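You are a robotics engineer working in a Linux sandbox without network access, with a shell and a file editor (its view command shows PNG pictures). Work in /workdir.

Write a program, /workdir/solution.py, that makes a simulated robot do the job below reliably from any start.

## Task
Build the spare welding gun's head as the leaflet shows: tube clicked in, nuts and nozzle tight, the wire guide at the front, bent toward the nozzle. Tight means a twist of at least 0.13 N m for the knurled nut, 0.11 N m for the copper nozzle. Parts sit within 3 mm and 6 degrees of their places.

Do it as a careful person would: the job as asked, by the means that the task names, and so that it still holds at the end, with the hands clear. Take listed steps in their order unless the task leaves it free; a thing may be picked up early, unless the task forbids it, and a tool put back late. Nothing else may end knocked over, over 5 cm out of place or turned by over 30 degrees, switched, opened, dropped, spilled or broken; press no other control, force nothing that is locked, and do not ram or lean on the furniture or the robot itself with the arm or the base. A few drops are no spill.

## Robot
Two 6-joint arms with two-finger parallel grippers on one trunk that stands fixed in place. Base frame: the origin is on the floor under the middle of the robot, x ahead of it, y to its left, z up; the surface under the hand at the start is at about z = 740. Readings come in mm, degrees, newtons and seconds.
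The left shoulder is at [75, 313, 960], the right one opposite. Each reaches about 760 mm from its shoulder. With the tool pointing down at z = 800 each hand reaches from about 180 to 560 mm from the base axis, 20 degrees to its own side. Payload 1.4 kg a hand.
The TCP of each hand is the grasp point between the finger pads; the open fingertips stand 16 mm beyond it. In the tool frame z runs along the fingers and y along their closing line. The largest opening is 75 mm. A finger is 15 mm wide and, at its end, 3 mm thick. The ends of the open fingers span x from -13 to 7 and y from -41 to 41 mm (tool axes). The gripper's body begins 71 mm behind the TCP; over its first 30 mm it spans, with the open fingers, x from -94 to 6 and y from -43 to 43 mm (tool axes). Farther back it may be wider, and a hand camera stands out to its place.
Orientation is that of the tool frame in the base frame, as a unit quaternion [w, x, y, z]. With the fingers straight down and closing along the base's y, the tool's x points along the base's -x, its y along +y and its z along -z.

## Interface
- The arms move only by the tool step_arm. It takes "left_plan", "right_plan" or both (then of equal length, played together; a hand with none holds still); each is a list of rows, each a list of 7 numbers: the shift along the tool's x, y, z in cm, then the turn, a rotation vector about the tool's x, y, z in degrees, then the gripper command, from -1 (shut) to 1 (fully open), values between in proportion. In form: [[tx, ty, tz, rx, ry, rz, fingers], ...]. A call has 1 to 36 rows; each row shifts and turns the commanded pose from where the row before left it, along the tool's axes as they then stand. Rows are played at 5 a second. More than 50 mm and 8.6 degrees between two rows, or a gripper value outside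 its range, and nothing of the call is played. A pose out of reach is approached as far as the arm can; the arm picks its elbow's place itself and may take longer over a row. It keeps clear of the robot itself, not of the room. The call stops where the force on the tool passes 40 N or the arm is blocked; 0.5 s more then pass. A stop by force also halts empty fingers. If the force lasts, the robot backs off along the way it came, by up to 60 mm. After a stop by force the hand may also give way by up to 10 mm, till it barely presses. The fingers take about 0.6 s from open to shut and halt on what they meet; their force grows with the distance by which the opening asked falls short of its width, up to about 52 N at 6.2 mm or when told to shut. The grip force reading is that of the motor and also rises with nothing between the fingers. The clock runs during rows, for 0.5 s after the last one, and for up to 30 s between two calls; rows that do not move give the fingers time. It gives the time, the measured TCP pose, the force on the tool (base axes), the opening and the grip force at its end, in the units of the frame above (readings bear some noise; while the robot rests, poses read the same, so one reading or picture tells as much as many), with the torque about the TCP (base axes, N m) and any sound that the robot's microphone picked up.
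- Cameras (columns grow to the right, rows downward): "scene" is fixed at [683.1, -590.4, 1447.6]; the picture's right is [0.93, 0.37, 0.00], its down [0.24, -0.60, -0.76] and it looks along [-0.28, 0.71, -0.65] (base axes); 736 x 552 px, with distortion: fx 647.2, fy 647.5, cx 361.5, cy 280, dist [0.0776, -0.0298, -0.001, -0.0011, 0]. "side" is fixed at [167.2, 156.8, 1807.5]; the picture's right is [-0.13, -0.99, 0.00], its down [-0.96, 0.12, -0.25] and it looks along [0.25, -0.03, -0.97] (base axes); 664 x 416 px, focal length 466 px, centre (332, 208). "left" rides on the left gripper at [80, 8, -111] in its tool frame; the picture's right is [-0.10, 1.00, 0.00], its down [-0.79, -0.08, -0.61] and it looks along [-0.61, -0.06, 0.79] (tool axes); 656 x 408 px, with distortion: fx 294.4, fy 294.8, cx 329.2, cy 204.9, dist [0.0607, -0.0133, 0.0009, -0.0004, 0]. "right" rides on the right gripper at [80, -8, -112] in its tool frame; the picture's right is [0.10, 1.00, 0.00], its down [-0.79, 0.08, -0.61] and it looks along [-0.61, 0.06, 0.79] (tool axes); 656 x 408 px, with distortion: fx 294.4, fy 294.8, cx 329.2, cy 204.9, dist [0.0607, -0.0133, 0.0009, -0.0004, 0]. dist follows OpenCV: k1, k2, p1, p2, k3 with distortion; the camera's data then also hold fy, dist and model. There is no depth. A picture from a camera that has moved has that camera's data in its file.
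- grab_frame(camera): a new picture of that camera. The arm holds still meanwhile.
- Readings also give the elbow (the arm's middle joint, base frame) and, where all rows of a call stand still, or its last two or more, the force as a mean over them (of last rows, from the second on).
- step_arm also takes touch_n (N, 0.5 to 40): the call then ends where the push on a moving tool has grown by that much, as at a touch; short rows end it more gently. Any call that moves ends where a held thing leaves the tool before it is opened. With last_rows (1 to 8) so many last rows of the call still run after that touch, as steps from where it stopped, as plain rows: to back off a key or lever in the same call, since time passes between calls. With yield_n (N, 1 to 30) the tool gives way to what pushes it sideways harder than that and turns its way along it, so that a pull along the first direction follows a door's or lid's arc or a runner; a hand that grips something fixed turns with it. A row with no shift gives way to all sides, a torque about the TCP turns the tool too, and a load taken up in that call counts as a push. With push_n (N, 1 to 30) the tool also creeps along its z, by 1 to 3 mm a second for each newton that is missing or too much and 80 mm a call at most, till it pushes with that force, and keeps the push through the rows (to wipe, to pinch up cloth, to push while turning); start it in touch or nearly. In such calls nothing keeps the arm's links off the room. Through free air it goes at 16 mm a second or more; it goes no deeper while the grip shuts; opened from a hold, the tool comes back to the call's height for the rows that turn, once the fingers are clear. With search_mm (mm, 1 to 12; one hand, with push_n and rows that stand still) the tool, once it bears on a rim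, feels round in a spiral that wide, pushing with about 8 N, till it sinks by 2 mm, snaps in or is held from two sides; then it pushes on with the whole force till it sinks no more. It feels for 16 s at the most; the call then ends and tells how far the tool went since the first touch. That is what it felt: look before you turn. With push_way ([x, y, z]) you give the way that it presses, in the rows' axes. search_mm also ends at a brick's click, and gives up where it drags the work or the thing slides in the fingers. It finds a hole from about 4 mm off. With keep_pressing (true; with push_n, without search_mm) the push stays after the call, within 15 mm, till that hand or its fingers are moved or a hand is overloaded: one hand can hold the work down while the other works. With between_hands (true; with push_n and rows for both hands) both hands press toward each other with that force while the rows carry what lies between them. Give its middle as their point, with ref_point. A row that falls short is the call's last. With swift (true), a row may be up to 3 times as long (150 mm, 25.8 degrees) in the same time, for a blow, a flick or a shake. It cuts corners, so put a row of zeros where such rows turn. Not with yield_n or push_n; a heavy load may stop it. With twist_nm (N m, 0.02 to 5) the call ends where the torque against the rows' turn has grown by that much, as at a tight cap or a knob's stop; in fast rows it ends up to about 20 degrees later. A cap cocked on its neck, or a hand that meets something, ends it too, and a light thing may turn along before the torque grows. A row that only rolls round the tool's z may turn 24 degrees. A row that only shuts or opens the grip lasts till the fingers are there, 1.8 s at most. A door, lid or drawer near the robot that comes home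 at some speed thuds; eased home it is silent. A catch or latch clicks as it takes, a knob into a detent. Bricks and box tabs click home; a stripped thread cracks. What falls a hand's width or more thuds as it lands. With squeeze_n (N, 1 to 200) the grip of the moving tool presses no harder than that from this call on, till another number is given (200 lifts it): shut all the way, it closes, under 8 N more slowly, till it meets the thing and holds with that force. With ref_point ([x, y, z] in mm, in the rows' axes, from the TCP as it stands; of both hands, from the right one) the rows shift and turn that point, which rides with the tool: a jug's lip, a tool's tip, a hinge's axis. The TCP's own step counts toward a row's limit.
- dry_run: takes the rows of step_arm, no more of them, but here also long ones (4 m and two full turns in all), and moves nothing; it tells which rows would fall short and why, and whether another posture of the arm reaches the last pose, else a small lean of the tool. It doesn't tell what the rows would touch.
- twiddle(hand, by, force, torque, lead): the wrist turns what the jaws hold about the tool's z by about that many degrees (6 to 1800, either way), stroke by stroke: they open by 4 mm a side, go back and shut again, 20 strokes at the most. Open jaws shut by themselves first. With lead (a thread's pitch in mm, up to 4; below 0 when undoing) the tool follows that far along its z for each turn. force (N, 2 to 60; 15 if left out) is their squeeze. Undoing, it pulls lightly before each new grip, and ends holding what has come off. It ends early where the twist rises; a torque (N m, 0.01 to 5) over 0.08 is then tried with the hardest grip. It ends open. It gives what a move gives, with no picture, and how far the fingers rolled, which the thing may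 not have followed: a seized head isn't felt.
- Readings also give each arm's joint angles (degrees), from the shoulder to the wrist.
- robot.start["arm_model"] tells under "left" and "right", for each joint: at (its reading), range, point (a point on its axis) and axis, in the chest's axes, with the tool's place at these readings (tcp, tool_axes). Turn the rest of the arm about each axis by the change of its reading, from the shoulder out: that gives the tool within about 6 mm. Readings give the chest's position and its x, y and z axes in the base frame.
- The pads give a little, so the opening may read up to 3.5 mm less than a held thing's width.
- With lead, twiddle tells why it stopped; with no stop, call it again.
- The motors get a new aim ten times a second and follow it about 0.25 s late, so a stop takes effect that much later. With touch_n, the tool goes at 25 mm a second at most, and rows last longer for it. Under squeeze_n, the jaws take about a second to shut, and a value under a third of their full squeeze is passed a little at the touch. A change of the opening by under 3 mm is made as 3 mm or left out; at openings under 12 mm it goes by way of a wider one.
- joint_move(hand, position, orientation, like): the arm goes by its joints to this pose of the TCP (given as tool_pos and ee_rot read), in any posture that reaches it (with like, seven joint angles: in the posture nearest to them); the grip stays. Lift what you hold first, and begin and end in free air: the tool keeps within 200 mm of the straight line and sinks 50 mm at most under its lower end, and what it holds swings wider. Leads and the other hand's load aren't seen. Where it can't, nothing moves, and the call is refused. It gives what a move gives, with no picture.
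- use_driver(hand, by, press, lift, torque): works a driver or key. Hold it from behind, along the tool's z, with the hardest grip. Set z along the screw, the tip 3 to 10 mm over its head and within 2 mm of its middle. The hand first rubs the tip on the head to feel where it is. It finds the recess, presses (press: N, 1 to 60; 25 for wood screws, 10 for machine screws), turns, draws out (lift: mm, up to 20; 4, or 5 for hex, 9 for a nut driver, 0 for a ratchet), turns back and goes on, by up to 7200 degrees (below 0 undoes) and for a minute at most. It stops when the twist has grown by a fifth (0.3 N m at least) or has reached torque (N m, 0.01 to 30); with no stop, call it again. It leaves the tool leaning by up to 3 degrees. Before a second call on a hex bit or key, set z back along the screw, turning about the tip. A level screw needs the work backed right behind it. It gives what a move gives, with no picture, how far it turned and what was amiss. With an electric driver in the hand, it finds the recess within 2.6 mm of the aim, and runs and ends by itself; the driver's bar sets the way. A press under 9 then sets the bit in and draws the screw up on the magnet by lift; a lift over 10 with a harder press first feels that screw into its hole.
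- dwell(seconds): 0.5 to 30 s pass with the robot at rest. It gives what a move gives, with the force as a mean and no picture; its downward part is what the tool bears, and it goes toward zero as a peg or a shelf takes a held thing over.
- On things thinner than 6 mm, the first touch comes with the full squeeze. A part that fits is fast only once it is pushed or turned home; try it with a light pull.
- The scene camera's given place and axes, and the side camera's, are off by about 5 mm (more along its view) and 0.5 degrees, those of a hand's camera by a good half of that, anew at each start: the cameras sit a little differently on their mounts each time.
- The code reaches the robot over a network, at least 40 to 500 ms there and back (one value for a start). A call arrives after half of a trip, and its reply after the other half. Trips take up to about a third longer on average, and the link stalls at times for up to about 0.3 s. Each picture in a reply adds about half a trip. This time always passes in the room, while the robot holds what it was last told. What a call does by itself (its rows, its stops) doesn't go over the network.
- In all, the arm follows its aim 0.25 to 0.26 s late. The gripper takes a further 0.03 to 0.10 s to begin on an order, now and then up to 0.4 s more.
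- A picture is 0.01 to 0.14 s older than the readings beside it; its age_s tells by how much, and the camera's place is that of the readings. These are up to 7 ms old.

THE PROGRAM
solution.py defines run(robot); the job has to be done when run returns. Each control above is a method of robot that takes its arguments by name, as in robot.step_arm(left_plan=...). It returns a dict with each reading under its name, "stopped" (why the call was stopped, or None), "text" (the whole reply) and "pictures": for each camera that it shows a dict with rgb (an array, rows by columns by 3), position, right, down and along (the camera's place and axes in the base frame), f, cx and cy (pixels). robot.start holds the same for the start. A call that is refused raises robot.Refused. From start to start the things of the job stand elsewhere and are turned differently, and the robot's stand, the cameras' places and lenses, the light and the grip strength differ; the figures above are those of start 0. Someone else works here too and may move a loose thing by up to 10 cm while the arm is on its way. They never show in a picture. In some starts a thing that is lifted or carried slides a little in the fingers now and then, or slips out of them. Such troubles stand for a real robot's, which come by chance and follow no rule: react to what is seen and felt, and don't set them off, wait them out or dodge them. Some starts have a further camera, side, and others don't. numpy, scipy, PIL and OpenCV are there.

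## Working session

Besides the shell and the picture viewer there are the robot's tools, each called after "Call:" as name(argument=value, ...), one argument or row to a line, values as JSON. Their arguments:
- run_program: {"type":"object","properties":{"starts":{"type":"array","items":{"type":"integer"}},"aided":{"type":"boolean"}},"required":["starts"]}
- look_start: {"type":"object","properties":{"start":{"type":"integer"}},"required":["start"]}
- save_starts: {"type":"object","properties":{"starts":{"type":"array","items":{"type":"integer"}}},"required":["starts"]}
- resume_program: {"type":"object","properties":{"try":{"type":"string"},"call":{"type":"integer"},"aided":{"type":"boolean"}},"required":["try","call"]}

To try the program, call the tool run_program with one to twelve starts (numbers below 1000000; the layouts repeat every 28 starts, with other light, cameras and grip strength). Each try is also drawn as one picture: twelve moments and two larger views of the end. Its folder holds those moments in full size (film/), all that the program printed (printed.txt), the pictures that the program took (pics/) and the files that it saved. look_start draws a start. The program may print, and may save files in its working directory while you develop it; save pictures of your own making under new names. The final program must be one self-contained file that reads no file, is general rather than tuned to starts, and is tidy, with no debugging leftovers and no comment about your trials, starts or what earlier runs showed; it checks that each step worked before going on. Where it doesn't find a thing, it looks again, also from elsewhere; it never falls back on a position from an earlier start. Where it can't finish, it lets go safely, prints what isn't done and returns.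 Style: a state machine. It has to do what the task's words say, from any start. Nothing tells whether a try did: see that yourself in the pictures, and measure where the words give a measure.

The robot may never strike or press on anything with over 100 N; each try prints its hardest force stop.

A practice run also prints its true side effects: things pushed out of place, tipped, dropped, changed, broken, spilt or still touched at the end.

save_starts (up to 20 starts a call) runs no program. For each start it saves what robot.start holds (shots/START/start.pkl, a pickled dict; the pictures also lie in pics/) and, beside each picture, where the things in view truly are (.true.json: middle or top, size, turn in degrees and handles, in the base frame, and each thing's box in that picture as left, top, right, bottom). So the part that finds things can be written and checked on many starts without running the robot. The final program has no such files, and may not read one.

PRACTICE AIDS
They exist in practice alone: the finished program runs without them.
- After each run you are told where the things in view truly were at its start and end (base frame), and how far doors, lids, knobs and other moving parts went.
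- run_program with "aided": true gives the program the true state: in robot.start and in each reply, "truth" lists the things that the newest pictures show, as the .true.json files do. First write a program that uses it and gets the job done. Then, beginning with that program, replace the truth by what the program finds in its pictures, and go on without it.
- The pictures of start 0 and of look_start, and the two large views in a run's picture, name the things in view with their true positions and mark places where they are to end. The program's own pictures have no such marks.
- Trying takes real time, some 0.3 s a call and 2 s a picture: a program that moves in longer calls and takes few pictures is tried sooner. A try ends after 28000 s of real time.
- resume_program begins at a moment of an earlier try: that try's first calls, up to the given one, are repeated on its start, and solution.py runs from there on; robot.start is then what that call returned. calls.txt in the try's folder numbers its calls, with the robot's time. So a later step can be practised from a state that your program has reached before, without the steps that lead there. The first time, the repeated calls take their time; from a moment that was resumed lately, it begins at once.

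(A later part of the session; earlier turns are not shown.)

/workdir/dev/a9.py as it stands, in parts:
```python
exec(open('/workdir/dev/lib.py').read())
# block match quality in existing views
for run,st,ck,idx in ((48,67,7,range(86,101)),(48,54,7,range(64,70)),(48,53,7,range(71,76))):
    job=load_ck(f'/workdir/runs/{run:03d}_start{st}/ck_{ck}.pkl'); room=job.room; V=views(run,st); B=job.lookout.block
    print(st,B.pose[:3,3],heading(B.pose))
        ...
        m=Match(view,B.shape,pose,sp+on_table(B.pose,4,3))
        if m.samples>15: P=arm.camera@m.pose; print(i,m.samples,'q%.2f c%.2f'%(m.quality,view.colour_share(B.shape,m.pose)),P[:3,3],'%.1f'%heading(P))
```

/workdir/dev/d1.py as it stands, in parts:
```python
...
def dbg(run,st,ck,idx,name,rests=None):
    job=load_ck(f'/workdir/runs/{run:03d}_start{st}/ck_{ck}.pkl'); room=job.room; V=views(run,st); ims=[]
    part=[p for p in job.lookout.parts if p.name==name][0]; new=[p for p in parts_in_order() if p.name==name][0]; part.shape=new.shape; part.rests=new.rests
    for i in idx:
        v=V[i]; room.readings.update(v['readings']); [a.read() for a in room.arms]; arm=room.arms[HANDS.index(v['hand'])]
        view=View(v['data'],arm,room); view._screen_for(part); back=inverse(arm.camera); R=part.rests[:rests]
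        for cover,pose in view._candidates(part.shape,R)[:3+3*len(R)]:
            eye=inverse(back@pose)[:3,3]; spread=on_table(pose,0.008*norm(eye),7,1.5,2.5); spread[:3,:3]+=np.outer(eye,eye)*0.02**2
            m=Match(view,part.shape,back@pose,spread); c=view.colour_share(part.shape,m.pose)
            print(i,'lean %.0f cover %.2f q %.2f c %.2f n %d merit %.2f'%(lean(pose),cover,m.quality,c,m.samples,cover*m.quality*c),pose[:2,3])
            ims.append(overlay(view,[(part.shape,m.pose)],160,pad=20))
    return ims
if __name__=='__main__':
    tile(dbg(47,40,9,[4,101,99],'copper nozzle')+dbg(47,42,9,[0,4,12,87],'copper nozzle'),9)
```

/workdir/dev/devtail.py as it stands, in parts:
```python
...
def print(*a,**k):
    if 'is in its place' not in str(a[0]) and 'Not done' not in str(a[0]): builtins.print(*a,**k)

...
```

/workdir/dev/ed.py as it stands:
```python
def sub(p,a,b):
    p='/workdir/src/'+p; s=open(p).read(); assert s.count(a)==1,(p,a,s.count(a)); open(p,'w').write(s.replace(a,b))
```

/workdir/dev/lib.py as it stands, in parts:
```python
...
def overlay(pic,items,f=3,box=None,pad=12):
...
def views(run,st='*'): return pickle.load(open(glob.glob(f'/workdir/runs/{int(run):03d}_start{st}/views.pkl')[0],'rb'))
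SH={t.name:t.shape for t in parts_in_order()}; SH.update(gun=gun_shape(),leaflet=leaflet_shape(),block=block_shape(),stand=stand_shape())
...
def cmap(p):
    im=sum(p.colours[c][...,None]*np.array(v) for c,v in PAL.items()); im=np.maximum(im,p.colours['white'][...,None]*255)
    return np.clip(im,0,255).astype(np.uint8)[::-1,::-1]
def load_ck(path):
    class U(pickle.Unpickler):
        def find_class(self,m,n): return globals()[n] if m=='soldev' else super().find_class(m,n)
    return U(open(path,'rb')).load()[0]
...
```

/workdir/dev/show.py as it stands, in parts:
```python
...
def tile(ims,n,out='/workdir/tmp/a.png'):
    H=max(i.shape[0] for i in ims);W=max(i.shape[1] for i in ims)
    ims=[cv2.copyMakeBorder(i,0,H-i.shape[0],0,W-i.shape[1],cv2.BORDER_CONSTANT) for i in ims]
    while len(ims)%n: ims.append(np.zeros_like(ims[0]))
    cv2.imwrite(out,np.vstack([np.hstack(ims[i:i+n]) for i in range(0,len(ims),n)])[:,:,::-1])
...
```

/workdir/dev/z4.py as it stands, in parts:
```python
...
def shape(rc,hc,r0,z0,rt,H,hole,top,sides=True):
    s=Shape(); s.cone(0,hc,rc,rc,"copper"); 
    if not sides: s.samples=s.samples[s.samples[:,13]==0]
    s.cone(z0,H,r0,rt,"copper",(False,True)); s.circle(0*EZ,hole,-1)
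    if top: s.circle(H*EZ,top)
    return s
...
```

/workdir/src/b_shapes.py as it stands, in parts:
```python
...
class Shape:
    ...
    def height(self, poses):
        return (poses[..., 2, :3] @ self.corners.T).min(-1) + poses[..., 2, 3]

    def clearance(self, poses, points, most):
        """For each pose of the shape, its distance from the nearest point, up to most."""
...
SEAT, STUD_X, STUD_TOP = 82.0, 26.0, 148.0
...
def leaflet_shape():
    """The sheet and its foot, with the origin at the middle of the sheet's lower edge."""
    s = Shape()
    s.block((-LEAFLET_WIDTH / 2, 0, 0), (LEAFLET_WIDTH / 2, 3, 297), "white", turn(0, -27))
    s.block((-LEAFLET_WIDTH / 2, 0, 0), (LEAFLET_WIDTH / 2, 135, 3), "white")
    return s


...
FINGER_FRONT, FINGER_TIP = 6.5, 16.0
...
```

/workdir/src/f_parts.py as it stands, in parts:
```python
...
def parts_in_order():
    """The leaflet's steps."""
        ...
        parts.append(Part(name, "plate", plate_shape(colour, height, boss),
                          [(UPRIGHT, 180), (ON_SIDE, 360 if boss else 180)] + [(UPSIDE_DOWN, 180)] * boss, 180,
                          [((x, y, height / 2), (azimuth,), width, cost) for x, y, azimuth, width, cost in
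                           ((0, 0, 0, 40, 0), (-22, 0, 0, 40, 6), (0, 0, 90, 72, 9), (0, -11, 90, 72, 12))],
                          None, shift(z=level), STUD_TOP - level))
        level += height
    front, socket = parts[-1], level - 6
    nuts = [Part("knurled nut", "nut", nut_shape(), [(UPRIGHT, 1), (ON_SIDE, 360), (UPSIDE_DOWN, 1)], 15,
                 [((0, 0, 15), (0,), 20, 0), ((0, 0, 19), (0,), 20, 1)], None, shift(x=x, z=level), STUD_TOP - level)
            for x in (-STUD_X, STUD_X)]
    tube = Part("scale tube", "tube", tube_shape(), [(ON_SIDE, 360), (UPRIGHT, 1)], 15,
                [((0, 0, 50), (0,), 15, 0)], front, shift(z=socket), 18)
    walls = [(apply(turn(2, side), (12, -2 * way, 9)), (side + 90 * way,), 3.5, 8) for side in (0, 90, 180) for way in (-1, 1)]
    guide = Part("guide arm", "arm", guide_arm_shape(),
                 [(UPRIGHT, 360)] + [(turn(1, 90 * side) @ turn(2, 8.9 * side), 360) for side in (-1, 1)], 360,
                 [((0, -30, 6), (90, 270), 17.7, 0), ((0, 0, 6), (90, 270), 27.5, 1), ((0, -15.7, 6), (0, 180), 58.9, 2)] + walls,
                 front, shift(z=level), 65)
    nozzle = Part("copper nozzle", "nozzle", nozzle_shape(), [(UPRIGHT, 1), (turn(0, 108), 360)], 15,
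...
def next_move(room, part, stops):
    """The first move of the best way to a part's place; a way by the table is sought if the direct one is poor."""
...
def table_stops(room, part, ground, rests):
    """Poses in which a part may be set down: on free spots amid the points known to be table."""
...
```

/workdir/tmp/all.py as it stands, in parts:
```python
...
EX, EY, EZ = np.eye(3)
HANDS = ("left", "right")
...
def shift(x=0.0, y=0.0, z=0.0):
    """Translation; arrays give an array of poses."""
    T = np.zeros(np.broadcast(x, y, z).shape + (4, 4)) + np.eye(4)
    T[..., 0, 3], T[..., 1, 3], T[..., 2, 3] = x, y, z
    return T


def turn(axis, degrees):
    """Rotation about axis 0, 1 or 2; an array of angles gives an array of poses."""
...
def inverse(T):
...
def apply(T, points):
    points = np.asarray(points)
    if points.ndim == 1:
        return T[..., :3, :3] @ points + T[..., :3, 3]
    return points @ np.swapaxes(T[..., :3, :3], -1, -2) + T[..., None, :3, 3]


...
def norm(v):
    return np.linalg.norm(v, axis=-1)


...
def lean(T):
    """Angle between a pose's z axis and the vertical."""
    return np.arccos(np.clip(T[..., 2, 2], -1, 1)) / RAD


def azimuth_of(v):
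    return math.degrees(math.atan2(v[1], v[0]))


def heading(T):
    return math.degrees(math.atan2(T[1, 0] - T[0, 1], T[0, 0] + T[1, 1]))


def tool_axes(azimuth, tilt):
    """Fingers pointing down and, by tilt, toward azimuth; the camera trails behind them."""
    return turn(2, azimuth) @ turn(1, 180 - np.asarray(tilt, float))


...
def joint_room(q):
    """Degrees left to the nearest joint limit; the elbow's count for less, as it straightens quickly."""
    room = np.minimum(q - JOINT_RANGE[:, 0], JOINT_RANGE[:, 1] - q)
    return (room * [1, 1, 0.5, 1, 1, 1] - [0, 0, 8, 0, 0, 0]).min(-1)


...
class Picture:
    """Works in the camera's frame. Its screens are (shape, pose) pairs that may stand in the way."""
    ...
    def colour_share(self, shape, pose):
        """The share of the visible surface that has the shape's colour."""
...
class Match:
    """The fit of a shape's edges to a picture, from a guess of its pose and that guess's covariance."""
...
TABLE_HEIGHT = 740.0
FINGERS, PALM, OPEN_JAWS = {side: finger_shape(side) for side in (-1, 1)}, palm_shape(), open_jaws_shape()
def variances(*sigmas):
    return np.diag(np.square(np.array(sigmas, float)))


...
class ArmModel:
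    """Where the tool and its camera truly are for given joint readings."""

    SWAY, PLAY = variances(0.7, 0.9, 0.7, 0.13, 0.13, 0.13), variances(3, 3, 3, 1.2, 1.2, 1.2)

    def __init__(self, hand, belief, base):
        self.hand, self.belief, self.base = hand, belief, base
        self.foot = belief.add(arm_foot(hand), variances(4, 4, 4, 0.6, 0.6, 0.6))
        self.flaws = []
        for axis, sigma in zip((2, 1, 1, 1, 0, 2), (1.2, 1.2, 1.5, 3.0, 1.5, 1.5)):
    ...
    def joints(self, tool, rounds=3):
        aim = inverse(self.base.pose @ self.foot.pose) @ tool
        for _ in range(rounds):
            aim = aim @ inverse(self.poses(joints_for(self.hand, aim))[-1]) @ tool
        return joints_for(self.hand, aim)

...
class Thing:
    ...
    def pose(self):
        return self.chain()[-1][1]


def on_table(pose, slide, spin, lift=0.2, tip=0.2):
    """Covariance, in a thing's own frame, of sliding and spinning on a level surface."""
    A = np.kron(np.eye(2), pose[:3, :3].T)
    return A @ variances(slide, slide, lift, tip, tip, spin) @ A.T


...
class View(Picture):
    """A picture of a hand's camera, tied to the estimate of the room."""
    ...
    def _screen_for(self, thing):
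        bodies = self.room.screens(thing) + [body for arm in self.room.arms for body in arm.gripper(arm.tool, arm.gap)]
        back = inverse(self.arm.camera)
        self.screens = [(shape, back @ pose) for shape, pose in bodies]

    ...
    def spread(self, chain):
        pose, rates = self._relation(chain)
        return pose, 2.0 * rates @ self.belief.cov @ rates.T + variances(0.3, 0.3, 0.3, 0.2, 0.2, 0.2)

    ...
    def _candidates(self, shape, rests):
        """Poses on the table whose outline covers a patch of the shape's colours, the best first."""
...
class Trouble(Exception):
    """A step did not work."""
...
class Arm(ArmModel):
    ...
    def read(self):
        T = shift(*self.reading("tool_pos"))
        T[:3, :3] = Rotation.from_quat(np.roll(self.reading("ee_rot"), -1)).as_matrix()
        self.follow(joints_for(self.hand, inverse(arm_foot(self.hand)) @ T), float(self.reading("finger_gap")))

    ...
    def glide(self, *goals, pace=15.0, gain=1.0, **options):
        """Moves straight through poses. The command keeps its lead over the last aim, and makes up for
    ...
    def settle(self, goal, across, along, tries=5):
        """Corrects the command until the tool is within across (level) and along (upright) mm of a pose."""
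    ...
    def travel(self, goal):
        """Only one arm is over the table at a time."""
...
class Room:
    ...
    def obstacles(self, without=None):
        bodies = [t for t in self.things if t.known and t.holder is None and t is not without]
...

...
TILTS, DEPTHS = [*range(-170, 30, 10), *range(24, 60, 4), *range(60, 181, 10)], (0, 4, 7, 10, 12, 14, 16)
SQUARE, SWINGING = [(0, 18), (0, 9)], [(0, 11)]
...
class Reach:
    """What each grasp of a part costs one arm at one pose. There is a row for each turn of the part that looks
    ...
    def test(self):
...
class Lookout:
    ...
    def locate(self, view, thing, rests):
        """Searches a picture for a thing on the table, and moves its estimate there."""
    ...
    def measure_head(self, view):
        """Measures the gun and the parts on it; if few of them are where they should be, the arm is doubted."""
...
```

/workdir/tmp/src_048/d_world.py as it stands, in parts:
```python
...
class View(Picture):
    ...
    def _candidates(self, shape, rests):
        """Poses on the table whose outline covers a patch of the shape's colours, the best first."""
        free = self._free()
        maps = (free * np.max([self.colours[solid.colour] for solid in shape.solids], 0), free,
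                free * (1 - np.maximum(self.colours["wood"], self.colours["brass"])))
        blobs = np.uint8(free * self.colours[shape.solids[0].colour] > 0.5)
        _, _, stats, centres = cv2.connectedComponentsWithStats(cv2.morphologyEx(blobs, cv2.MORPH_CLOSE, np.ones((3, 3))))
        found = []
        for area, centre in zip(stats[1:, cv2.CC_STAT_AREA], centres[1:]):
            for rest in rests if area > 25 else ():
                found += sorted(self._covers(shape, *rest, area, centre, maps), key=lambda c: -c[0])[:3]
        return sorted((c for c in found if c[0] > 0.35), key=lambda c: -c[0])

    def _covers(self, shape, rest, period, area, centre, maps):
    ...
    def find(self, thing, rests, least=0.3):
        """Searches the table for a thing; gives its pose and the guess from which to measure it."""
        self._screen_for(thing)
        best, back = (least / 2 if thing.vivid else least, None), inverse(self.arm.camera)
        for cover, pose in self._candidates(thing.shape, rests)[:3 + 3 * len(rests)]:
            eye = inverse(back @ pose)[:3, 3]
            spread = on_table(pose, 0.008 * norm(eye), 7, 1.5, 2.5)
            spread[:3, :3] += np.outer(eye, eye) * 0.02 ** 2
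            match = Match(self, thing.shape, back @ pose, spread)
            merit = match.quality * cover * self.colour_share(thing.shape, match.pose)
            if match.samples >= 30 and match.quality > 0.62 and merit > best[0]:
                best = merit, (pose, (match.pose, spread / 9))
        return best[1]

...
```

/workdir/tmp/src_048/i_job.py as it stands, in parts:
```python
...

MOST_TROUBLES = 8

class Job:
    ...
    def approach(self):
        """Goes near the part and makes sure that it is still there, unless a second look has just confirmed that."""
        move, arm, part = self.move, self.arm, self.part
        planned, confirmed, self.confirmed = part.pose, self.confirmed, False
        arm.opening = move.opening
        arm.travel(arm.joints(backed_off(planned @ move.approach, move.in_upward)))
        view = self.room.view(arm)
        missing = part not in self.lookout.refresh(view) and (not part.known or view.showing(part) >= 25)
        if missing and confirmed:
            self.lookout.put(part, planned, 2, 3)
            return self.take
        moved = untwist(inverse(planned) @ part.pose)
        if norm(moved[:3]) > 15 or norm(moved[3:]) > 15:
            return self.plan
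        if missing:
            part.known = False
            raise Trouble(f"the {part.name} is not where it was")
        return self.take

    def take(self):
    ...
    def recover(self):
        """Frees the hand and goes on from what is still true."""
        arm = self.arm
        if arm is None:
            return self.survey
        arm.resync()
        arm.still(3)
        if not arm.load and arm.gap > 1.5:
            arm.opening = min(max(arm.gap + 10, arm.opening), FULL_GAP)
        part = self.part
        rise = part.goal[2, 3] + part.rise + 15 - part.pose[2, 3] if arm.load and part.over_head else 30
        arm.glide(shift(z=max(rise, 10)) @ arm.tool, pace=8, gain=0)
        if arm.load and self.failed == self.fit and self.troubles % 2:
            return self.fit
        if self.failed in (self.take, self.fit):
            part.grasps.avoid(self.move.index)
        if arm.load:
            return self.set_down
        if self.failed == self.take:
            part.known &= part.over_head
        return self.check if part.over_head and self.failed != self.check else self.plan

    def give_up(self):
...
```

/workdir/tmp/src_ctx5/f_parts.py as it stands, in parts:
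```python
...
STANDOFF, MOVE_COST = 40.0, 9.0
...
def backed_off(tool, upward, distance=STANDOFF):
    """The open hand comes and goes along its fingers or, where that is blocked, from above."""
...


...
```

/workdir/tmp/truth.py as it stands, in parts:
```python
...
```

```bash
cd /workdir/dev; cat >> ../src/f_parts.py <<'E'


def best_push(room, part, seed):
    """How shut fingers can push a part away from other things and toward the robot: the arm and the tool's
    first and last pose. Chance has a say, so that a push that was of no use isn't made again and again."""
    others, skin = room.obstacles(part), apply(part.pose, part.shape.skin[0])
    middle, easy, rng = part.middle * [1, 1, 0], apply(room.base.pose, (330, 0, TABLE_HEIGHT)), np.random.default_rng(seed)
    asides, tilts = (a.ravel() for a in np.meshgrid((0, -30, 30), (15, 30, 0, 45, 55)))
    lengths, pushes = np.arange(0, 81, 10), []
    for way in turn(2, np.arange(0, 360, 20))[:, :3, 0]:
        gaps = part.shape.clearance(shift(*np.outer(way, lengths)) @ part.pose, others, 40)
        last = np.cumprod(gaps > min(gaps[0] - 2, 6)).sum() - 1
        if lengths[last] >= 30:
            pushes.append((0.2 * norm(middle + lengths[last] * way - easy) - gaps[last] + rng.uniform(0, 10), lengths[last], way))
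    for _, length, way in sorted(pushes, key=lambda push: push[0]):
        path = middle + np.outer(np.linspace(-20, length, 6) - ((middle - skin) @ way).max(), way)
        path = np.vstack([path[0] + STANDOFF * EZ, path])
        for arm in sorted(room.arms, key=lambda arm: norm(arm.home - middle)):
            hands = tool_axes(azimuth_of(middle - arm.home) + asides, tilts) @ shift(z=-FINGER_TIP)
            hands = shift(z=max(skin[:, 2].max() - 12, 3) - FINGERS[1].height(hands)) @ hands
            for tools in shift(*path.T) @ hands[:, None]:
                q = arm.joints(tools, 1)
                if joint_room(q).min() > 4 and min(arm.clearance(q, 0, others, 5).min(), arm.clearance(q[:2], 0, skin, 5).min()) > 3:
                    return arm, tools[1], tools[-1]
    raise Trouble(f"neither hand can push the {part.name}")
E
cat > e9.py <<'E'
from ed import sub
sub('i_job.py','MOST_TROUBLES = 8','MOST_TROUBLES = 12')
sub('i_job.py','''        if norm(moved[:3]) > 15 or norm(moved[3:]) > 15:
            return self.plan
        if missing:
            part.known = False
            raise Trouble(f"the {part.name} is not where it was")
        return self.take
''','''        if missing or norm(moved[:3]) > 15 or norm(moved[3:]) > 15:
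            part.known = False
            raise Trouble(f"the {part.name} is not where it was")
        return self.take

    def nudge(self):
        """Shifts a part that neither hand can take where it lies."""
        self.arm, start, end = best_push(self.room, self.part, self.troubles)
        arm = self.arm
        arm.opening = 0.0
        arm.travel(arm.joints(backed_off(start, True)))
        self.lookout.measure_head(self.room.view(arm))
        arm.glide(backed_off(start, True, 10), pace=8)
        arm.settle(start, 3, 1.5, 3)
        arm.glide(end, pace=5, gain=0)
        arm.glide(backed_off(arm.tool, True), gain=0)
        return self.find
''')
sub('i_job.py','''        return self.check if part.over_head and self.failed != self.check else self.plan
''','''        if part.over_head:
            return self.plan if self.failed == self.check else self.check
        return self.nudge if self.failed == self.plan else self.plan
''')
E
python e9.py; cat > m1.py <<'E'
exec(open('/workdir/dev/lib.py').read())
def state(run,st,ck,iv,name):
    job=load_ck(f'/workdir/runs/{run:03d}_start{st}/ck_{ck}.pkl'); room=job.room; V=views(run,st); v=V[iv]
    new={p.name:p for p in parts_in_order()}
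    part=job.todo[0]; part.rests=new[part.name].rests; job.lookout.leaflet.shape=leaflet_shape()
    room.readings.update(v['readings']); [a.read() for a in room.arms]; arm=room.arms[HANDS.index(v['hand'])]
    view=View(v['data'],arm,room); part.known=False; job.lookout.measure_head(view)
    ok=job.lookout.locate(view,part,part.rests); return job,part,view,ok
if __name__=='__main__':
  ims=[]
  for a in ((48,53,7,75,''),(48,54,7,69,''),(48,67,7,100,''),(48,57,1,32,''),(48,59,8,88,''),(48,59,8,89,''),(48,51,5,61,''),(48,51,5,62,'')):
    job,part,view,ok=state(*a); print(a,part.name,ok,part.middle,'lean %.0f'%lean(part.pose),'axis az %.0f'%azimuth_of(part.pose[:3,2]),'x az %.0f'%azimuth_of(part.pose[:3,0]))
    if not ok: continue
    ims.append(overlay(view,[(part.shape,inverse(view.arm.camera)@part.pose)],190,pad=25))
    room=job.room
    for k in range(4):
        t=time.time()
        try:
            m=next_move(room,part,table_stops(room,part,job.lookout.ground,part.rests[:3])); print('  plan',m.arm.hand,m.width,m.opening,'FIT' if m.stop is None else (m.stop[:3,3],lean(m.stop)),'%.0fs'%(time.time()-t)); break
        except Trouble as e: print('  ',e,'%.0fs'%(time.time()-t))
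        t=time.time()
        try:
            arm,s,e=best_push(room,part,k); d=(e-s)[:3,3]; print('  push',arm.hand,s[:3,3],d,'tilt %.0f'%(180-lean(s)),'%.0fs'%(time.time()-t))
            part.node.pose=shift(*d*(1-20/norm(d)))@part.pose
        except Trouble as e: print('  ',e); break
  tile(ims,8)
E
python m1.py
```

```text
(48, 53, 7, 75, '') scale tube True [  8.72 109.34   7.53] lean 90 axis az -101 x az -11
  plan left 15 56.0 FIT 6s
(48, 54, 7, 69, '') scale tube True [152.53 107.85   7.51] lean 90 axis az 5 x az 95
  plan right 15 56.0 FIT 8s
(48, 67, 7, 100, '') scale tube True [213.96  18.01   7.51] lean 90 axis az 77 x az 167
  plan right 15 56.0 (array([ 200. , -135. ,    7.5]), np.float64(90.0)) 8s
(48, 57, 1, 32, '') focus lens True [74.9  65.67 20.31] lean 90 axis az -79 x az 11
   neither hand can take the focus lens 1s
   neither hand can push the focus lens
(48, 59, 8, 88, '') guide arm True [255.66 -68.49  14.22] lean 90 axis az 79 x az 169
  plan right 58.9 75.0 (array([-160.  , -120.  ,   15.71]), np.float64(90.0)) 7s
(48, 59, 8, 89, '') guide arm True [256.67 -68.71  13.21] lean 90 axis az -103 x az -13
  plan right 58.9 75.0 (array([  20.  , -135.  ,   15.71]), np.float64(90.0)) 5s
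(48, 51, 5, 61, '') knurled nut True [ 108.4  -122.65    8.02] lean 180 axis az 164 x az -0
   neither hand can take the knurled nut 10s
  push right [ 133.76 -106.75   26.04] [-76.6  -64.28   0.  ] tilt 15 0s
   neither hand can take the knurled nut 9s
  push right [  80.21 -176.91   26.04] [-100.    0.    0.] tilt 15 0s
   neither hand can take the knurled nut 10s
  push left [ -63.59 -187.2    26.04] [93.97 34.2   0.  ] tilt 15 0s
   neither hand can take the knurled nut 10s
  push right [  73.45 -139.38   26.04] [-93.97 -34.2    0.  ] tilt 15 0s
(48, 51, 5, 62, '') knurled nut True [ 109.   -122.3     8.02] lean 180 axis az 24 x az -0
   neither hand can take the knurled nut 9s
  push right [ 134.36 -106.4    26.03] [-76.6  -64.28   0.  ] tilt 15 0s
   neither hand can take the knurled nut 9s
  push right [  80.81 -176.56   26.03] [-100.    0.    0.] tilt 15 0s
   neither hand can take the knurled nut 10s
  push left [ -62.99 -186.84   26.03] [93.97 34.2   0.  ] tilt 15 0s
   neither hand can take the knurled nut 9s
  push right [  74.05 -139.03   26.03] [-93.97 -34.2    0.  ] tilt 15 0s
```

View /workdir/tmp/a.png

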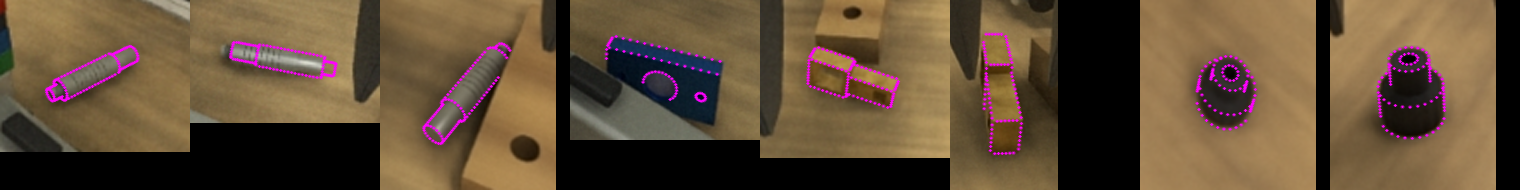

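```bash
cd /workdir/dev; cat > m2.py <<'E'
__name__='x'
exec(open('/workdir/dev/m1.py').read())
job,part,view,ok=state(48,51,5,61,''); room=job.room
def show(pose,rise,fit=False):
    for arm in room.arms:
        r=Reach(arm,part,part.grasps,pose,rise,SQUARE,fit); a=np.isfinite(r.costs).any(0); r.test(); b=np.isfinite(r.costs).any(0)
        tl=np.tile(np.repeat(TILTS,len(DEPTHS)),2)
        print(arm.hand,'before',sorted(set(tl[a].tolist())),'after',sorted(set(tl[b].tolist())))
show(part.pose,0); show(part.goal,part.rise,True)
S=table_stops(room,part,job.lookout.ground,part.rests[:3]); print(len(S))
for s in S[1:19:3]: print(s[:3,3],lean(s),azimuth_of(s[:3,2])); show(s,10)
E
python m2.py
```

```text
left before [-170, -160, -150, -140, 150, 160, 170, 180] after [-170, -160, -150, -140, 150, 160, 170, 180]
right before [-170, -160, -150, -140, 150, 160, 170, 180] after [-170, -160, -150, -140, 150, 160, 170, 180]
left before [-60, -50, -40, -30, -20, -10, 0, 20, 24, 28, 32, 36, 40, 44, 48, 52, 56, 60, 70, 80, 90] after [-60, -50, -40, -30, -20, -10, 20, 24, 28, 32, 36, 40, 44, 48, 52, 56, 60, 70, 80, 90]
right before [-60, -50, -40, -30, 24, 28, 32, 36, 40, 44, 48, 52, 56, 60, 70, 80, 90] after [-60, -50, -40, 28, 32, 36, 40, 44, 48, 52, 56, 60, 70, 80, 90]
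60
[ 140.  -120.     9.9] 90.0 -90.0
left before [-110, -100, -90, -80, -70, -60, -50, -40, 48, 52, 56, 60, 70, 80, 90, 100] after [-90, -80, -70, -60, -50, -40, 60, 70]
right before [-120, -110, -100, -90, -80, -70, -60, -50, -40, 48, 52, 56, 60, 70, 80] after [-110, -100, -90, -80, -70, -60, -50, -40]
[ 140.  -120.     9.9] 90.0 -30.00000000000001
left before [-120, -110, -100, -90, -80, -70, 56, 60, 70, 80, 90, 100, 110, 120, 130, 140] after [-120, -110, -100, -90, 70, 80, 90, 100, 110, 120, 130]
right before [-120, -110, -100, -90, -80, -70, -60, -50, -40, 70, 80] after [-110, -100, -90, -80, -70, -60, -50, -40]
[ 140.  -120.     9.9] 90.0 29.999999999999993
left before [-140, 110, 120, 130, 140] after [110, 120, 130, 140]
right before [-120, -110, -100, -90, -80, -70, -60, -50, -40, 48, 52, 56, 60, 70, 80, 90, 100, 110, 120, 130, 140] after [-120, -110, -100, -90, -80, -70, -60, -50, 70, 80, 90, 100, 110, 120, 130, 140]
[ 140.  -120.     9.9] 90.0 90.0
left before [-140, -130, -120, -110, -100, -90, -80, 70, 80, 90, 100, 110, 120, 130, 140] after [90, 100, 110, 120, 130, 140]
right before [-120, 56, 60, 70, 80, 90, 100, 110, 120, 130, 140] after [80, 90, 100, 110, 120, 130, 140]
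[ 140.  -120.     9.9] 90.0 149.99999999999997
left before [-120, -110, -100, -90, -80, -70, -60, -50, -40, 52, 56, 60, 70, 80, 90, 100, 110, 120] after [-110, -100, -90, -80, -70, -60, -50, 70, 80, 90, 100]
right before [-100, 60, 70, 80, 90, 100, 110, 120, 130, 140] after [70, 80, 90, 100, 110, 120, 130, 140]
[ 140.  -120.     9.9] 90.0 -150.0
left before [-80, -70, -60, -50, -40] after [-80, -70, -60, -50, -40]
right before [-130, -120, -110, -100, -90, -80, -70, -60, -50, -40, 52, 56, 60, 70, 80, 90, 100, 110, 120, 130, 140] after [-110, -100, -90, -80, -70, -60, -50, 52, 56, 60, 70, 80, 90, 100, 110, 120, 130]
```

```bash
cd /workdir/dev; cat > e9.py <<'E'
from ed import sub
sub('f_parts.py','''[((0, 0, 15), (0,), 20, 0), ((0, 0, 19), (0,), 20, 1)], None, shift(x=x, z=level), STUD_TOP - level)
''','''[((0, 0, 15), (0,), 20, 0), ((0, 0, 19), (0,), 20, 1), ((0, 0, 4), (0,), 12, 8)],
                 None, shift(x=x, z=level), STUD_TOP - level)
''')
sub('f_parts.py','''        last = np.cumprod(gaps > min(gaps[0] - 2, 6)).sum() - 1
        if lengths[last] >= 30:
            pushes.append((0.2 * norm(middle + lengths[last] * way - easy) - gaps[last] + rng.uniform(0, 10), lengths[last], way))
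''','''        costs = 0.2 * norm(middle + np.outer(lengths, way) - easy) - gaps - 0.1 * lengths + rng.uniform(0, 10)
        pushes += [(costs[k], lengths[k], way) for k in (3, 5, 8) if gaps[:k + 1].min() > min(gaps[0] - 2, 6)]
''')
sub('d_world.py','''                found += sorted(self._covers(shape, *rest, area, centre, maps), key=lambda c: -c[0])[:3]
''','''                covers = sorted(self._covers(shape, *rest, area, centre, maps), key=lambda c: -c[0])
                end_for_end = [c for c in covers[3:] if abs(heading(c[1] @ inverse(covers[0][1]))) > 150]
                found += covers[:3] + end_for_end[:1]
''')
sub('d_world.py','[:3 + 3 * len(rests)]','[:3 + 4 * len(rests)]')
E
python e9.py; python m1.py; cat rob.py
```

```text
(48, 53, 7, 75, '') scale tube True [  8.72 109.34   7.53] lean 90 axis az -101 x az -11
  plan left 15 56.0 FIT 6s
(48, 54, 7, 69, '') scale tube True [152.53 107.85   7.51] lean 90 axis az 5 x az 95
  plan right 15 56.0 FIT 8s
(48, 67, 7, 100, '') scale tube True [213.96  18.01   7.51] lean 90 axis az 77 x az 167
  plan right 15 56.0 (array([ 200. , -135. ,    7.5]), np.float64(90.0)) 8s
(48, 57, 1, 32, '') focus lens True [74.9  65.67 20.31] lean 90 axis az -79 x az 11
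   neither hand can take the focus lens 1s
  push right [129.84  36.91  43.61] [-46.98  17.1    0.  ] tilt 45 1s
   neither hand can take the focus lens 1s
  push right [91.8  39.44 43.61] [-38.3   32.14   0.  ] tilt 45 0s
   neither hand can take the focus lens 1s
   neither hand can push the focus lens
(48, 59, 8, 88, '') guide arm True [255.66 -68.49  14.22] lean 90 axis az 79 x az 169
  plan right 58.9 75.0 (array([-160.  , -120.  ,   15.71]), np.float64(90.0)) 7s
(48, 59, 8, 89, '') guide arm True [256.67 -68.71  13.21] lean 90 axis az -103 x az -13
  plan right 58.9 75.0 (array([  20.  , -135.  ,   15.71]), np.float64(90.0)) 5s
(48, 51, 5, 61, '') knurled nut True [ 108.4  -122.65    8.02] lean 180 axis az 164 x az -0
   neither hand can take the knurled nut 9s
  push right [ 133.76 -106.75   26.04] [-76.6  -64.28   0.  ] tilt 15 0s
   neither hand can take the knurled nut 9s
  push right [  80.21 -176.91   26.04] [-70.   0.   0.] tilt 15 0s
   neither hand can take the knurled nut 9s
  push left [ -20.73 -202.55   26.04] [25.  43.3  0. ] tilt 15 0s
   neither hand can take the knurled nut 9s
  push left [ -20.53 -150.98   26.04] [50.  0.  0.] tilt 15 0s
(48, 51, 5, 62, '') knurled nut True [ 109.   -122.3     8.02] lean 180 axis az 24 x az -0
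   neither hand can take the knurled nut 9s
  push right [ 134.36 -106.4    26.03] [-76.6  -64.28   0.  ] tilt 15 0s
   neither hand can take the knurled nut 9s
  push right [  80.81 -176.56   26.03] [-70.   0.   0.] tilt 15 0s
   neither hand can take the knurled nut 9s
  push left [ -20.13 -202.19   26.03] [25.  43.3  0. ] tilt 15 0s
   neither hand can take the knurled nut 9s
  push left [ -13.02 -131.52   26.03] [ 38.3  -32.14   0.  ] tilt 15 0s
# planner robustness with random arm flaws: first five parts + others from their start places
exec(open('/workdir/dev/lib.py').read())
rng=np.random.default_rng(int(sys.argv[1]))
_cw=cheapest_way; last={}
def cheapest_way(p,pl):
    r=_cw(p,pl); last['c']=r[0]; last['n']=len(r[1])
    if r[1]: a,b,k=r[1][-1]; last['e']=b.arm.joints(shift(z=p.rise+20)@b.tools[b.costs[:,k].argmin(),k])[2]
    return r
for st in map(int,sys.argv[2:]):
    job=true_job(st); room=job.room; out=[]
    for arm in room.arms:
        arm.flaws[1].pose=turn(1,.8); arm.foot.pose=arm.foot.pose@turn(1,-.8); arm.flaws[3].pose=turn(1,rng.uniform(-5.5,3)); arm.flaws[5].pose=turn(2,rng.uniform(-6,6)); arm.flaws[4].pose=turn(0,rng.normal()*1.2)
    job.lookout.put(job.lookout.leaflet,shift(40,max(225,job.lookout.leaflet.pose[1,3])),0,0) if st in(1,) else None
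    for part in job.lookout.parts:
        t=time.time()
        try:
            m=next_move(room,part,table_stops(room,part,job.lookout.ground,part.rests[:3])); s=f"{last['c']:.0f}/{last['n']}w{m.width:.0f}e{last['e']:.0f}"
        except Trouble: s='FAIL'
        if part.kind in TIGHT:
            part.node.pose=part.goal
            try: sc=Screwing(room,part); s+=f"a{sc.arc:.0f}"
            except Trouble: s+='NOSCREW'
        part.node.pose=part.goal; part.fitted=True; out.append(s)
    print(st,[round(untwist(a.flaws[3].pose)[4]) for a in room.arms],' '.join(out),flush=True)
```

View /workdir/tmp/a.png

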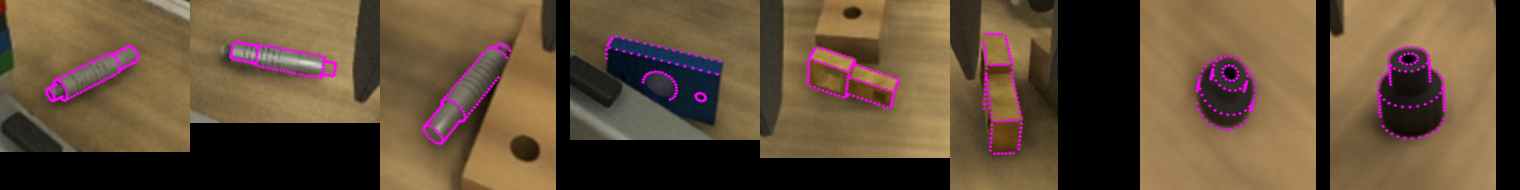

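```bash
cd /workdir/dev; sed -i 's/part.rests=new\[part.name\].rests;/part.rests=new[part.name].rests; part.grasps=new[part.name].grasps;/' m1.py; cat > e9.py <<'E'
from ed import sub
sub('f_parts.py','''        costs = 0.2 * norm(middle + np.outer(lengths, way) - easy) - gaps - 0.1 * lengths + rng.uniform(0, 10)
''','''        topples = np.ptp(skin @ way) < top
        costs = 0.2 * norm(middle + np.outer(lengths, way) - easy) - gaps - 0.1 * lengths - 30 * topples + rng.uniform(0, 10)
''')
sub('f_parts.py','''    lengths, pushes = np.arange(0, 81, 10), []''','''    lengths, top, pushes = np.arange(0, 81, 10), skin[:, 2].max(), []''')
sub('f_parts.py','''max(skin[:, 2].max() - 12, 3)''','''max(top - 12, 3)''')
E
python e9.py; sed -i 's/for a in ((48,53,7,75.*/for a in ((48,57,1,32,""),(48,51,5,61,"")):/' m1.py; python m1.py; grep -nE "lean 90" ../runs/04[5-8]*/trace.txt | grep -E "width (15|13) " | cut -c1-170; cat > m3.py <<'E'
__name__='x'
exec(open('/workdir/dev/m1.py').read())
ims=[]
for run,st,ck,iv in ((48,54,7,69),(48,53,7,75),(48,67,7,92),(48,67,7,93),(48,67,7,100)):
    job,part,view,ok=state(run,st,ck,iv,''); part.known=False; view._screen_for(part); back=inverse(view.arm.camera)
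    for cover,pose in view._candidates(part.shape,part.rests)[:11]:
        eye=inverse(back@pose)[:3,3]; spread=on_table(pose,0.008*norm(eye),7,1.5,2.5); spread[:3,:3]+=np.outer(eye,eye)*0.02**2
        m=Match(view,part.shape,back@pose,spread); c=view.colour_share(part.shape,m.pose)
        print(st,iv,'lean %.0f az %4.0f cover %.2f q %.2f c %.2f n %d merit %.2f'%(lean(pose),azimuth_of(pose[:3,2]),cover,m.quality,c,m.samples,cover*m.quality*c),apply(pose,(0,0,35)),'d %.0f'%norm(eye))
        if st==54: ims.append(overlay(view,[(part.shape,m.pose)],300,pad=20))
    if st==54: ims.append(cv2.resize(cmap(view)[190:260,300:400],None,fx=3,fy=3))
tile(ims,5)
E
python m3.py
```

```text
(48, 57, 1, 32, '') focus lens True [74.9  65.67 20.31] lean 90 axis az -79 x az 11
   neither hand can take the focus lens 1s
  push right [129.84  36.91  43.61] [-46.98  17.1    0.  ] tilt 45 0s
   neither hand can take the focus lens 1s
  push right [91.8  39.44 43.61] [-38.3   32.14   0.  ] tilt 45 0s
   neither hand can take the focus lens 1s
   neither hand can push the focus lens
(48, 51, 5, 61, '') knurled nut True [ 108.4  -122.65    8.02] lean 180 axis az 164 x az -0
  plan right 12 30.0 (array([ 140. , -120. ,    9.9]), np.float64(90.0)) 22s
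../runs/046_start31/trace.txt:306:  left width 13 open 31 tilt 10->10 tcp [-15.4 0.0 27.3] STAGE [-160.0 -120.0] at [20.4 -153.6 6.2] lean 90
../runs/046_start31/trace.txt:313:  right width 13 open 31 tilt 10->10 tcp [15.4 -0.0 27.3] STAGE [185.0 -120.0] at [23.3 -159.0 6.2] lean 90
../runs/046_start31/trace.txt:321:  right width 13 open 31 tilt 30->60 tcp [14.9 -0.0 38.3] FIT at [185.0 -120.0 6.2] lean 90
../runs/046_start31/trace.txt:383:  right width 13 open 31 tilt 30->60 tcp [14.9 -0.0 38.3] FIT at [20.0 -135.0 6.2] lean 90
../runs/046_start31/trace.txt:464:  right width 13 open 31 tilt 30->61 tcp [14.9 -0.0 38.3] FIT at [20.0 -135.0 6.2] lean 90
../runs/048_start48/trace.txt:219:  right width 15 open 33 tilt 40->50 tcp [0.0 11.0 61.8] FIT at [94.5 131.4 7.5] lean 90
../runs/048_start48/trace.txt:304:  right width 13 open 31 tilt 20->20 tcp [-14.4 0.0 24.6] STAGE [-70.0 -135.0] at [167.9 72.6 6.2] lean 90
../runs/048_start48/trace.txt:311:  left width 13 open 31 tilt 30->60 tcp [-14.9 0.0 38.3] FIT at [-70.0 -135.0 6.2] lean 90
../runs/048_start48/trace.txt:315:  left width 13 open 31 tilt 30->60 tcp [-14.9 0.0 38.3] FIT at [-79.6 -183.4 6.2] lean 90
../runs/048_start52/trace.txt:164:  right width 15 open 33 tilt 30->60 tcp [0.0 12.9 61.0] FIT at [226.8 -32.6 7.5] lean 90
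../runs/048_start59/trace.txt:164:  right width 15 open 24 tilt 18->10 tcp [4.0 14.9 45.3] STAGE [185.0 -105.0] at [218.9 16.5 7.5] lean 90
../runs/048_start59/trace.txt:173:  right width 15 open 33 tilt 34->56 tcp [3.3 12.3 56.2] FIT at [185.0 -105.0 7.5] lean 90
../runs/048_start61/trace.txt:382:  right width 13 open 31 tilt 30->30 tcp [12.9 -0.0 22.3] STAGE [80.0 -120.0] at [180.7 98.7 6.2] lean 90
../runs/048_start61/trace.txt:389:  right width 13 open 31 tilt 30->60 tcp [14.9 -0.0 38.3] FIT at [80.0 -120.0 6.2] lean 90
../runs/048_start67/trace.txt:199:  right width 15 open 33 tilt 40->40 tcp [0.0 11.0 38.2] STAGE [200.0 -135.0] at [205.9 -15.1 7.5] lean 90
54 69 lean 90 az -174 cover 0.84 q 0.70 c 0.58 n 103 merit 0.35 [146.12 107.14   7.5 ] d 355
54 69 lean 90 az    6 cover 0.83 q 0.68 c 0.86 n 105 merit 0.49 [144.73 107.4    7.5 ] d 360
54 69 lean 90 az   18 cover 0.75 q 0.76 c 0.54 n 88 merit 0.31 [144.71 107.25   7.5 ] d 354
54 69 lean 90 az   -6 cover 0.68 q 0.67 c 0.90 n 105 merit 0.41 [143.64 107.12   7.5 ] d 365
54 69 lean 90 az  -90 cover 0.63 q 0.66 c 1.00 n 67 merit 0.41 [157.28 363.52   7.5 ] d 595
54 69 lean 90 az   90 cover 0.63 q 0.71 c 1.00 n 50 merit 0.44 [156.25 365.95   7.5 ] d 535
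54 69 lean 90 az   78 cover 0.59 q 0.69 c 1.00 n 54 merit 0.41 [152.73 364.7    7.5 ] d 535
54 69 lean 90 az  102 cover 0.58 q 0.71 c 1.00 n 54 merit 0.41 [151.57 406.76   7.5 ] d 572
54 69 lean 0 az    0 cover 0.37 q 0.71 c 1.00 n 27 merit 0.27 [157.77 358.8   35.  ] d 563
53 75 lean 90 az -102 cover 0.84 q 0.68 c 0.88 n 124 merit 0.50 [  8.77 111.19   7.5 ] d 420
53 75 lean 90 az   78 cover 0.80 q 0.58 c 0.84 n 120 merit 0.39 [  8.79 113.34   7.5 ] d 388
53 75 lean 90 az  -90 cover 0.72 q 0.69 c 0.89 n 124 merit 0.44 [  8.64 111.24   7.5 ] d 424
53 75 lean 90 az   66 cover 0.71 q 0.59 c 0.85 n 120 merit 0.35 [  9.71 114.3    7.5 ] d 393
67 92 lean 90 az   78 cover 0.70 q 0.64 c 0.79 n 106 merit 0.36 [213.28  20.5    7.5 ] d 289
67 92 lean 90 az -102 cover 0.70 q 0.59 c 0.71 n 121 merit 0.29 [212.43  17.38   7.5 ] d 321
67 92 lean 90 az   90 cover 0.53 q 0.61 c 0.78 n 105 merit 0.25 [212.08  21.14   7.5 ] d 288
67 92 lean 90 az  -90 cover 0.53 q 0.55 c 0.71 n 124 merit 0.21 [212.8   18.88   7.5 ] d 324
67 92 lean 0 az    0 cover 0.35 q 0.53 c 0.49 n 100 merit 0.09 [214.95 -18.09  35.  ] d 292
67 93 lean 90 az -102 cover 0.56 q 0.53 c 0.74 n 98 merit 0.22 [211.56  14.11   7.5 ] d 184
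67 93 lean 90 az   78 cover 0.55 q 0.75 c 0.78 n 103 merit 0.32 [211.52  14.28   7.5 ] d 127
67 93 lean 90 az -114 cover 0.44 q 0.48 c 0.77 n 95 merit 0.16 [218.69  29.79   7.5 ] d 198
67 93 lean 90 az   90 cover 0.42 q 0.43 c 0.71 n 69 merit 0.13 [208.23  -1.32   7.5 ] d 117
67 93 lean 90 az   30 cover 0.41 q 0.36 c 0.47 n 19 merit 0.07 [562.64 126.68   7.5 ] d 413
67 93 lean 90 az -150 cover 0.40 q 0.43 c 0.47 n 36 merit 0.08 [562.84 126.99   7.5 ] d 482
67 93 lean 90 az   42 cover 0.38 q 0.32 c 0.63 n 17 merit 0.08 [564.59 123.88   7.5 ] d 414
67 93 lean 90 az -138 cover 0.38 q 0.39 c 0.46 n 30 merit 0.07 [561.94 121.79   7.5 ] d 478
67 100 lean 90 az   78 cover 0.72 q 0.63 c 0.85 n 110 merit 0.38 [213.63  20.4    7.5 ] d 284
67 100 lean 90 az -102 cover 0.71 q 0.55 c 0.74 n 119 merit 0.29 [212.8  17.    7.5] d 319
67 100 lean 90 az -114 cover 0.55 q 0.50 c 0.61 n 103 merit 0.17 [212.03  16.5    7.5 ] d 317
67 100 lean 90 az  -90 cover 0.51 q 0.50 c 0.69 n 124 merit 0.18 [214.16  21.7    7.5 ] d 324
67 100 lean 0 az    0 cover 0.36 q 0.47 c 0.47 n 100 merit 0.08 [220.55  -2.36  35.  ] d 294
```

View /workdir/tmp/a.png

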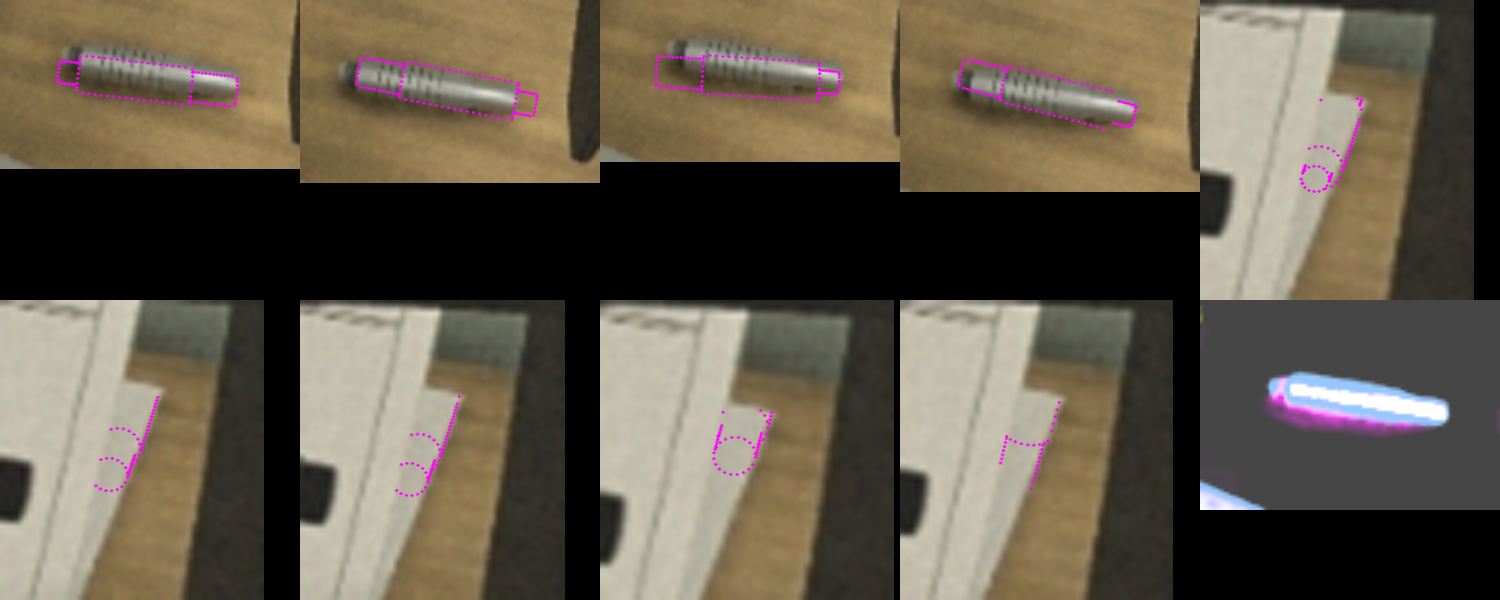

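```bash
cd /workdir/dev; cat > m3.py <<'E'
exec(open('/workdir/dev/lib.py').read())
ims=[]
REV=shift(z=71)@turn(0,180)
for st in (48,52,59,67):
    V=views(48,st); T=open(f'/workdir/runs/048_start{st}/trace.txt').read()
    import re
    seg=T[T.index('DROPPED scale'):]; seg=seg[:seg.index('hover')] if 'hover' in seg else seg
    idx=[int(x) for x in re.findall(r' v(\d+) ',seg)]; 
    for i in range(idx[0]+1,min(idx[-1]+2,len(V))):
        F=[f for f in V[i]['fits'] if f[0]=='scale tube' and f[2]]
        if not F: continue
        p=Picture(V[i]['data']); p.screens=[]; sh=SH['scale tube']; out=[]
        for P in (F[-1][1],F[-1][1]@REV):
            m=Match(p,sh,P,variances(1.5,1.5,3,2,2,.1)); out.append('q%.2f c%.2f'%(m.quality,p.colour_share(sh,m.pose)))
            if len(ims)<32 and (not st==67 or i<94): ims.append(overlay(p,[(sh,m.pose)],180,pad=14))
        print(st,i,'d%.0f'%norm(F[-1][1][:3,3]),out)
tile(ims,8)
E
python m3.py
```

```text
48 98 d425 ['q0.71 c0.88', 'q0.60 c0.88']
48 99 d237 ['q0.82 c0.96', 'q0.70 c0.94']
48 100 d221 ['q0.79 c0.95', 'q0.67 c0.90']
52 71 d290 ['q0.76 c0.98', 'q0.64 c0.94']
52 72 d235 ['q0.77 c0.72', 'q0.67 c0.77']
52 73 d216 ['q0.76 c0.64', 'q0.67 c0.69']
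52 74 d215 ['q0.76 c0.65', 'q0.64 c0.65']
52 75 d199 ['q0.68 c0.70', 'q0.56 c0.61']
59 70 d310 ['q0.78 c0.92', 'q0.69 c0.85']
59 71 d169 ['q0.78 c0.97', 'q0.63 c0.89']
59 72 d143 ['q0.78 c0.95', 'q0.53 c0.84']
59 73 d142 ['q0.80 c0.94', 'q0.60 c0.86']
59 74 d143 ['q0.76 c0.93', 'q0.59 c0.87']
59 75 d125 ['q0.72 c0.70', 'q0.55 c0.69']
59 76 d203 ['q0.74 c0.90', 'q0.65 c0.68']
59 77 d181 ['q0.77 c0.87', 'q0.63 c0.84']
59 78 d161 ['q0.74 c0.74', 'q0.59 c0.82']
67 92 d295 ['q0.64 c0.78', 'q0.57 c0.84']
67 93 d133 ['q0.76 c0.84', 'q0.52 c0.76']
67 94 d118 ['q0.71 c0.77', 'q0.57 c0.72']
67 95 d118 ['q0.71 c0.78', 'q0.55 c0.71']
67 96 d119 ['q0.71 c0.78', 'q0.55 c0.73']
67 97 d119 ['q0.72 c0.77', 'q0.56 c0.73']
67 98 d118 ['q0.71 c0.78', 'q0.56 c0.72']
67 99 d118 ['q0.72 c0.78', 'q0.56 c0.72']
67 100 d291 ['q0.65 c0.83', 'q0.55 c0.76']
```

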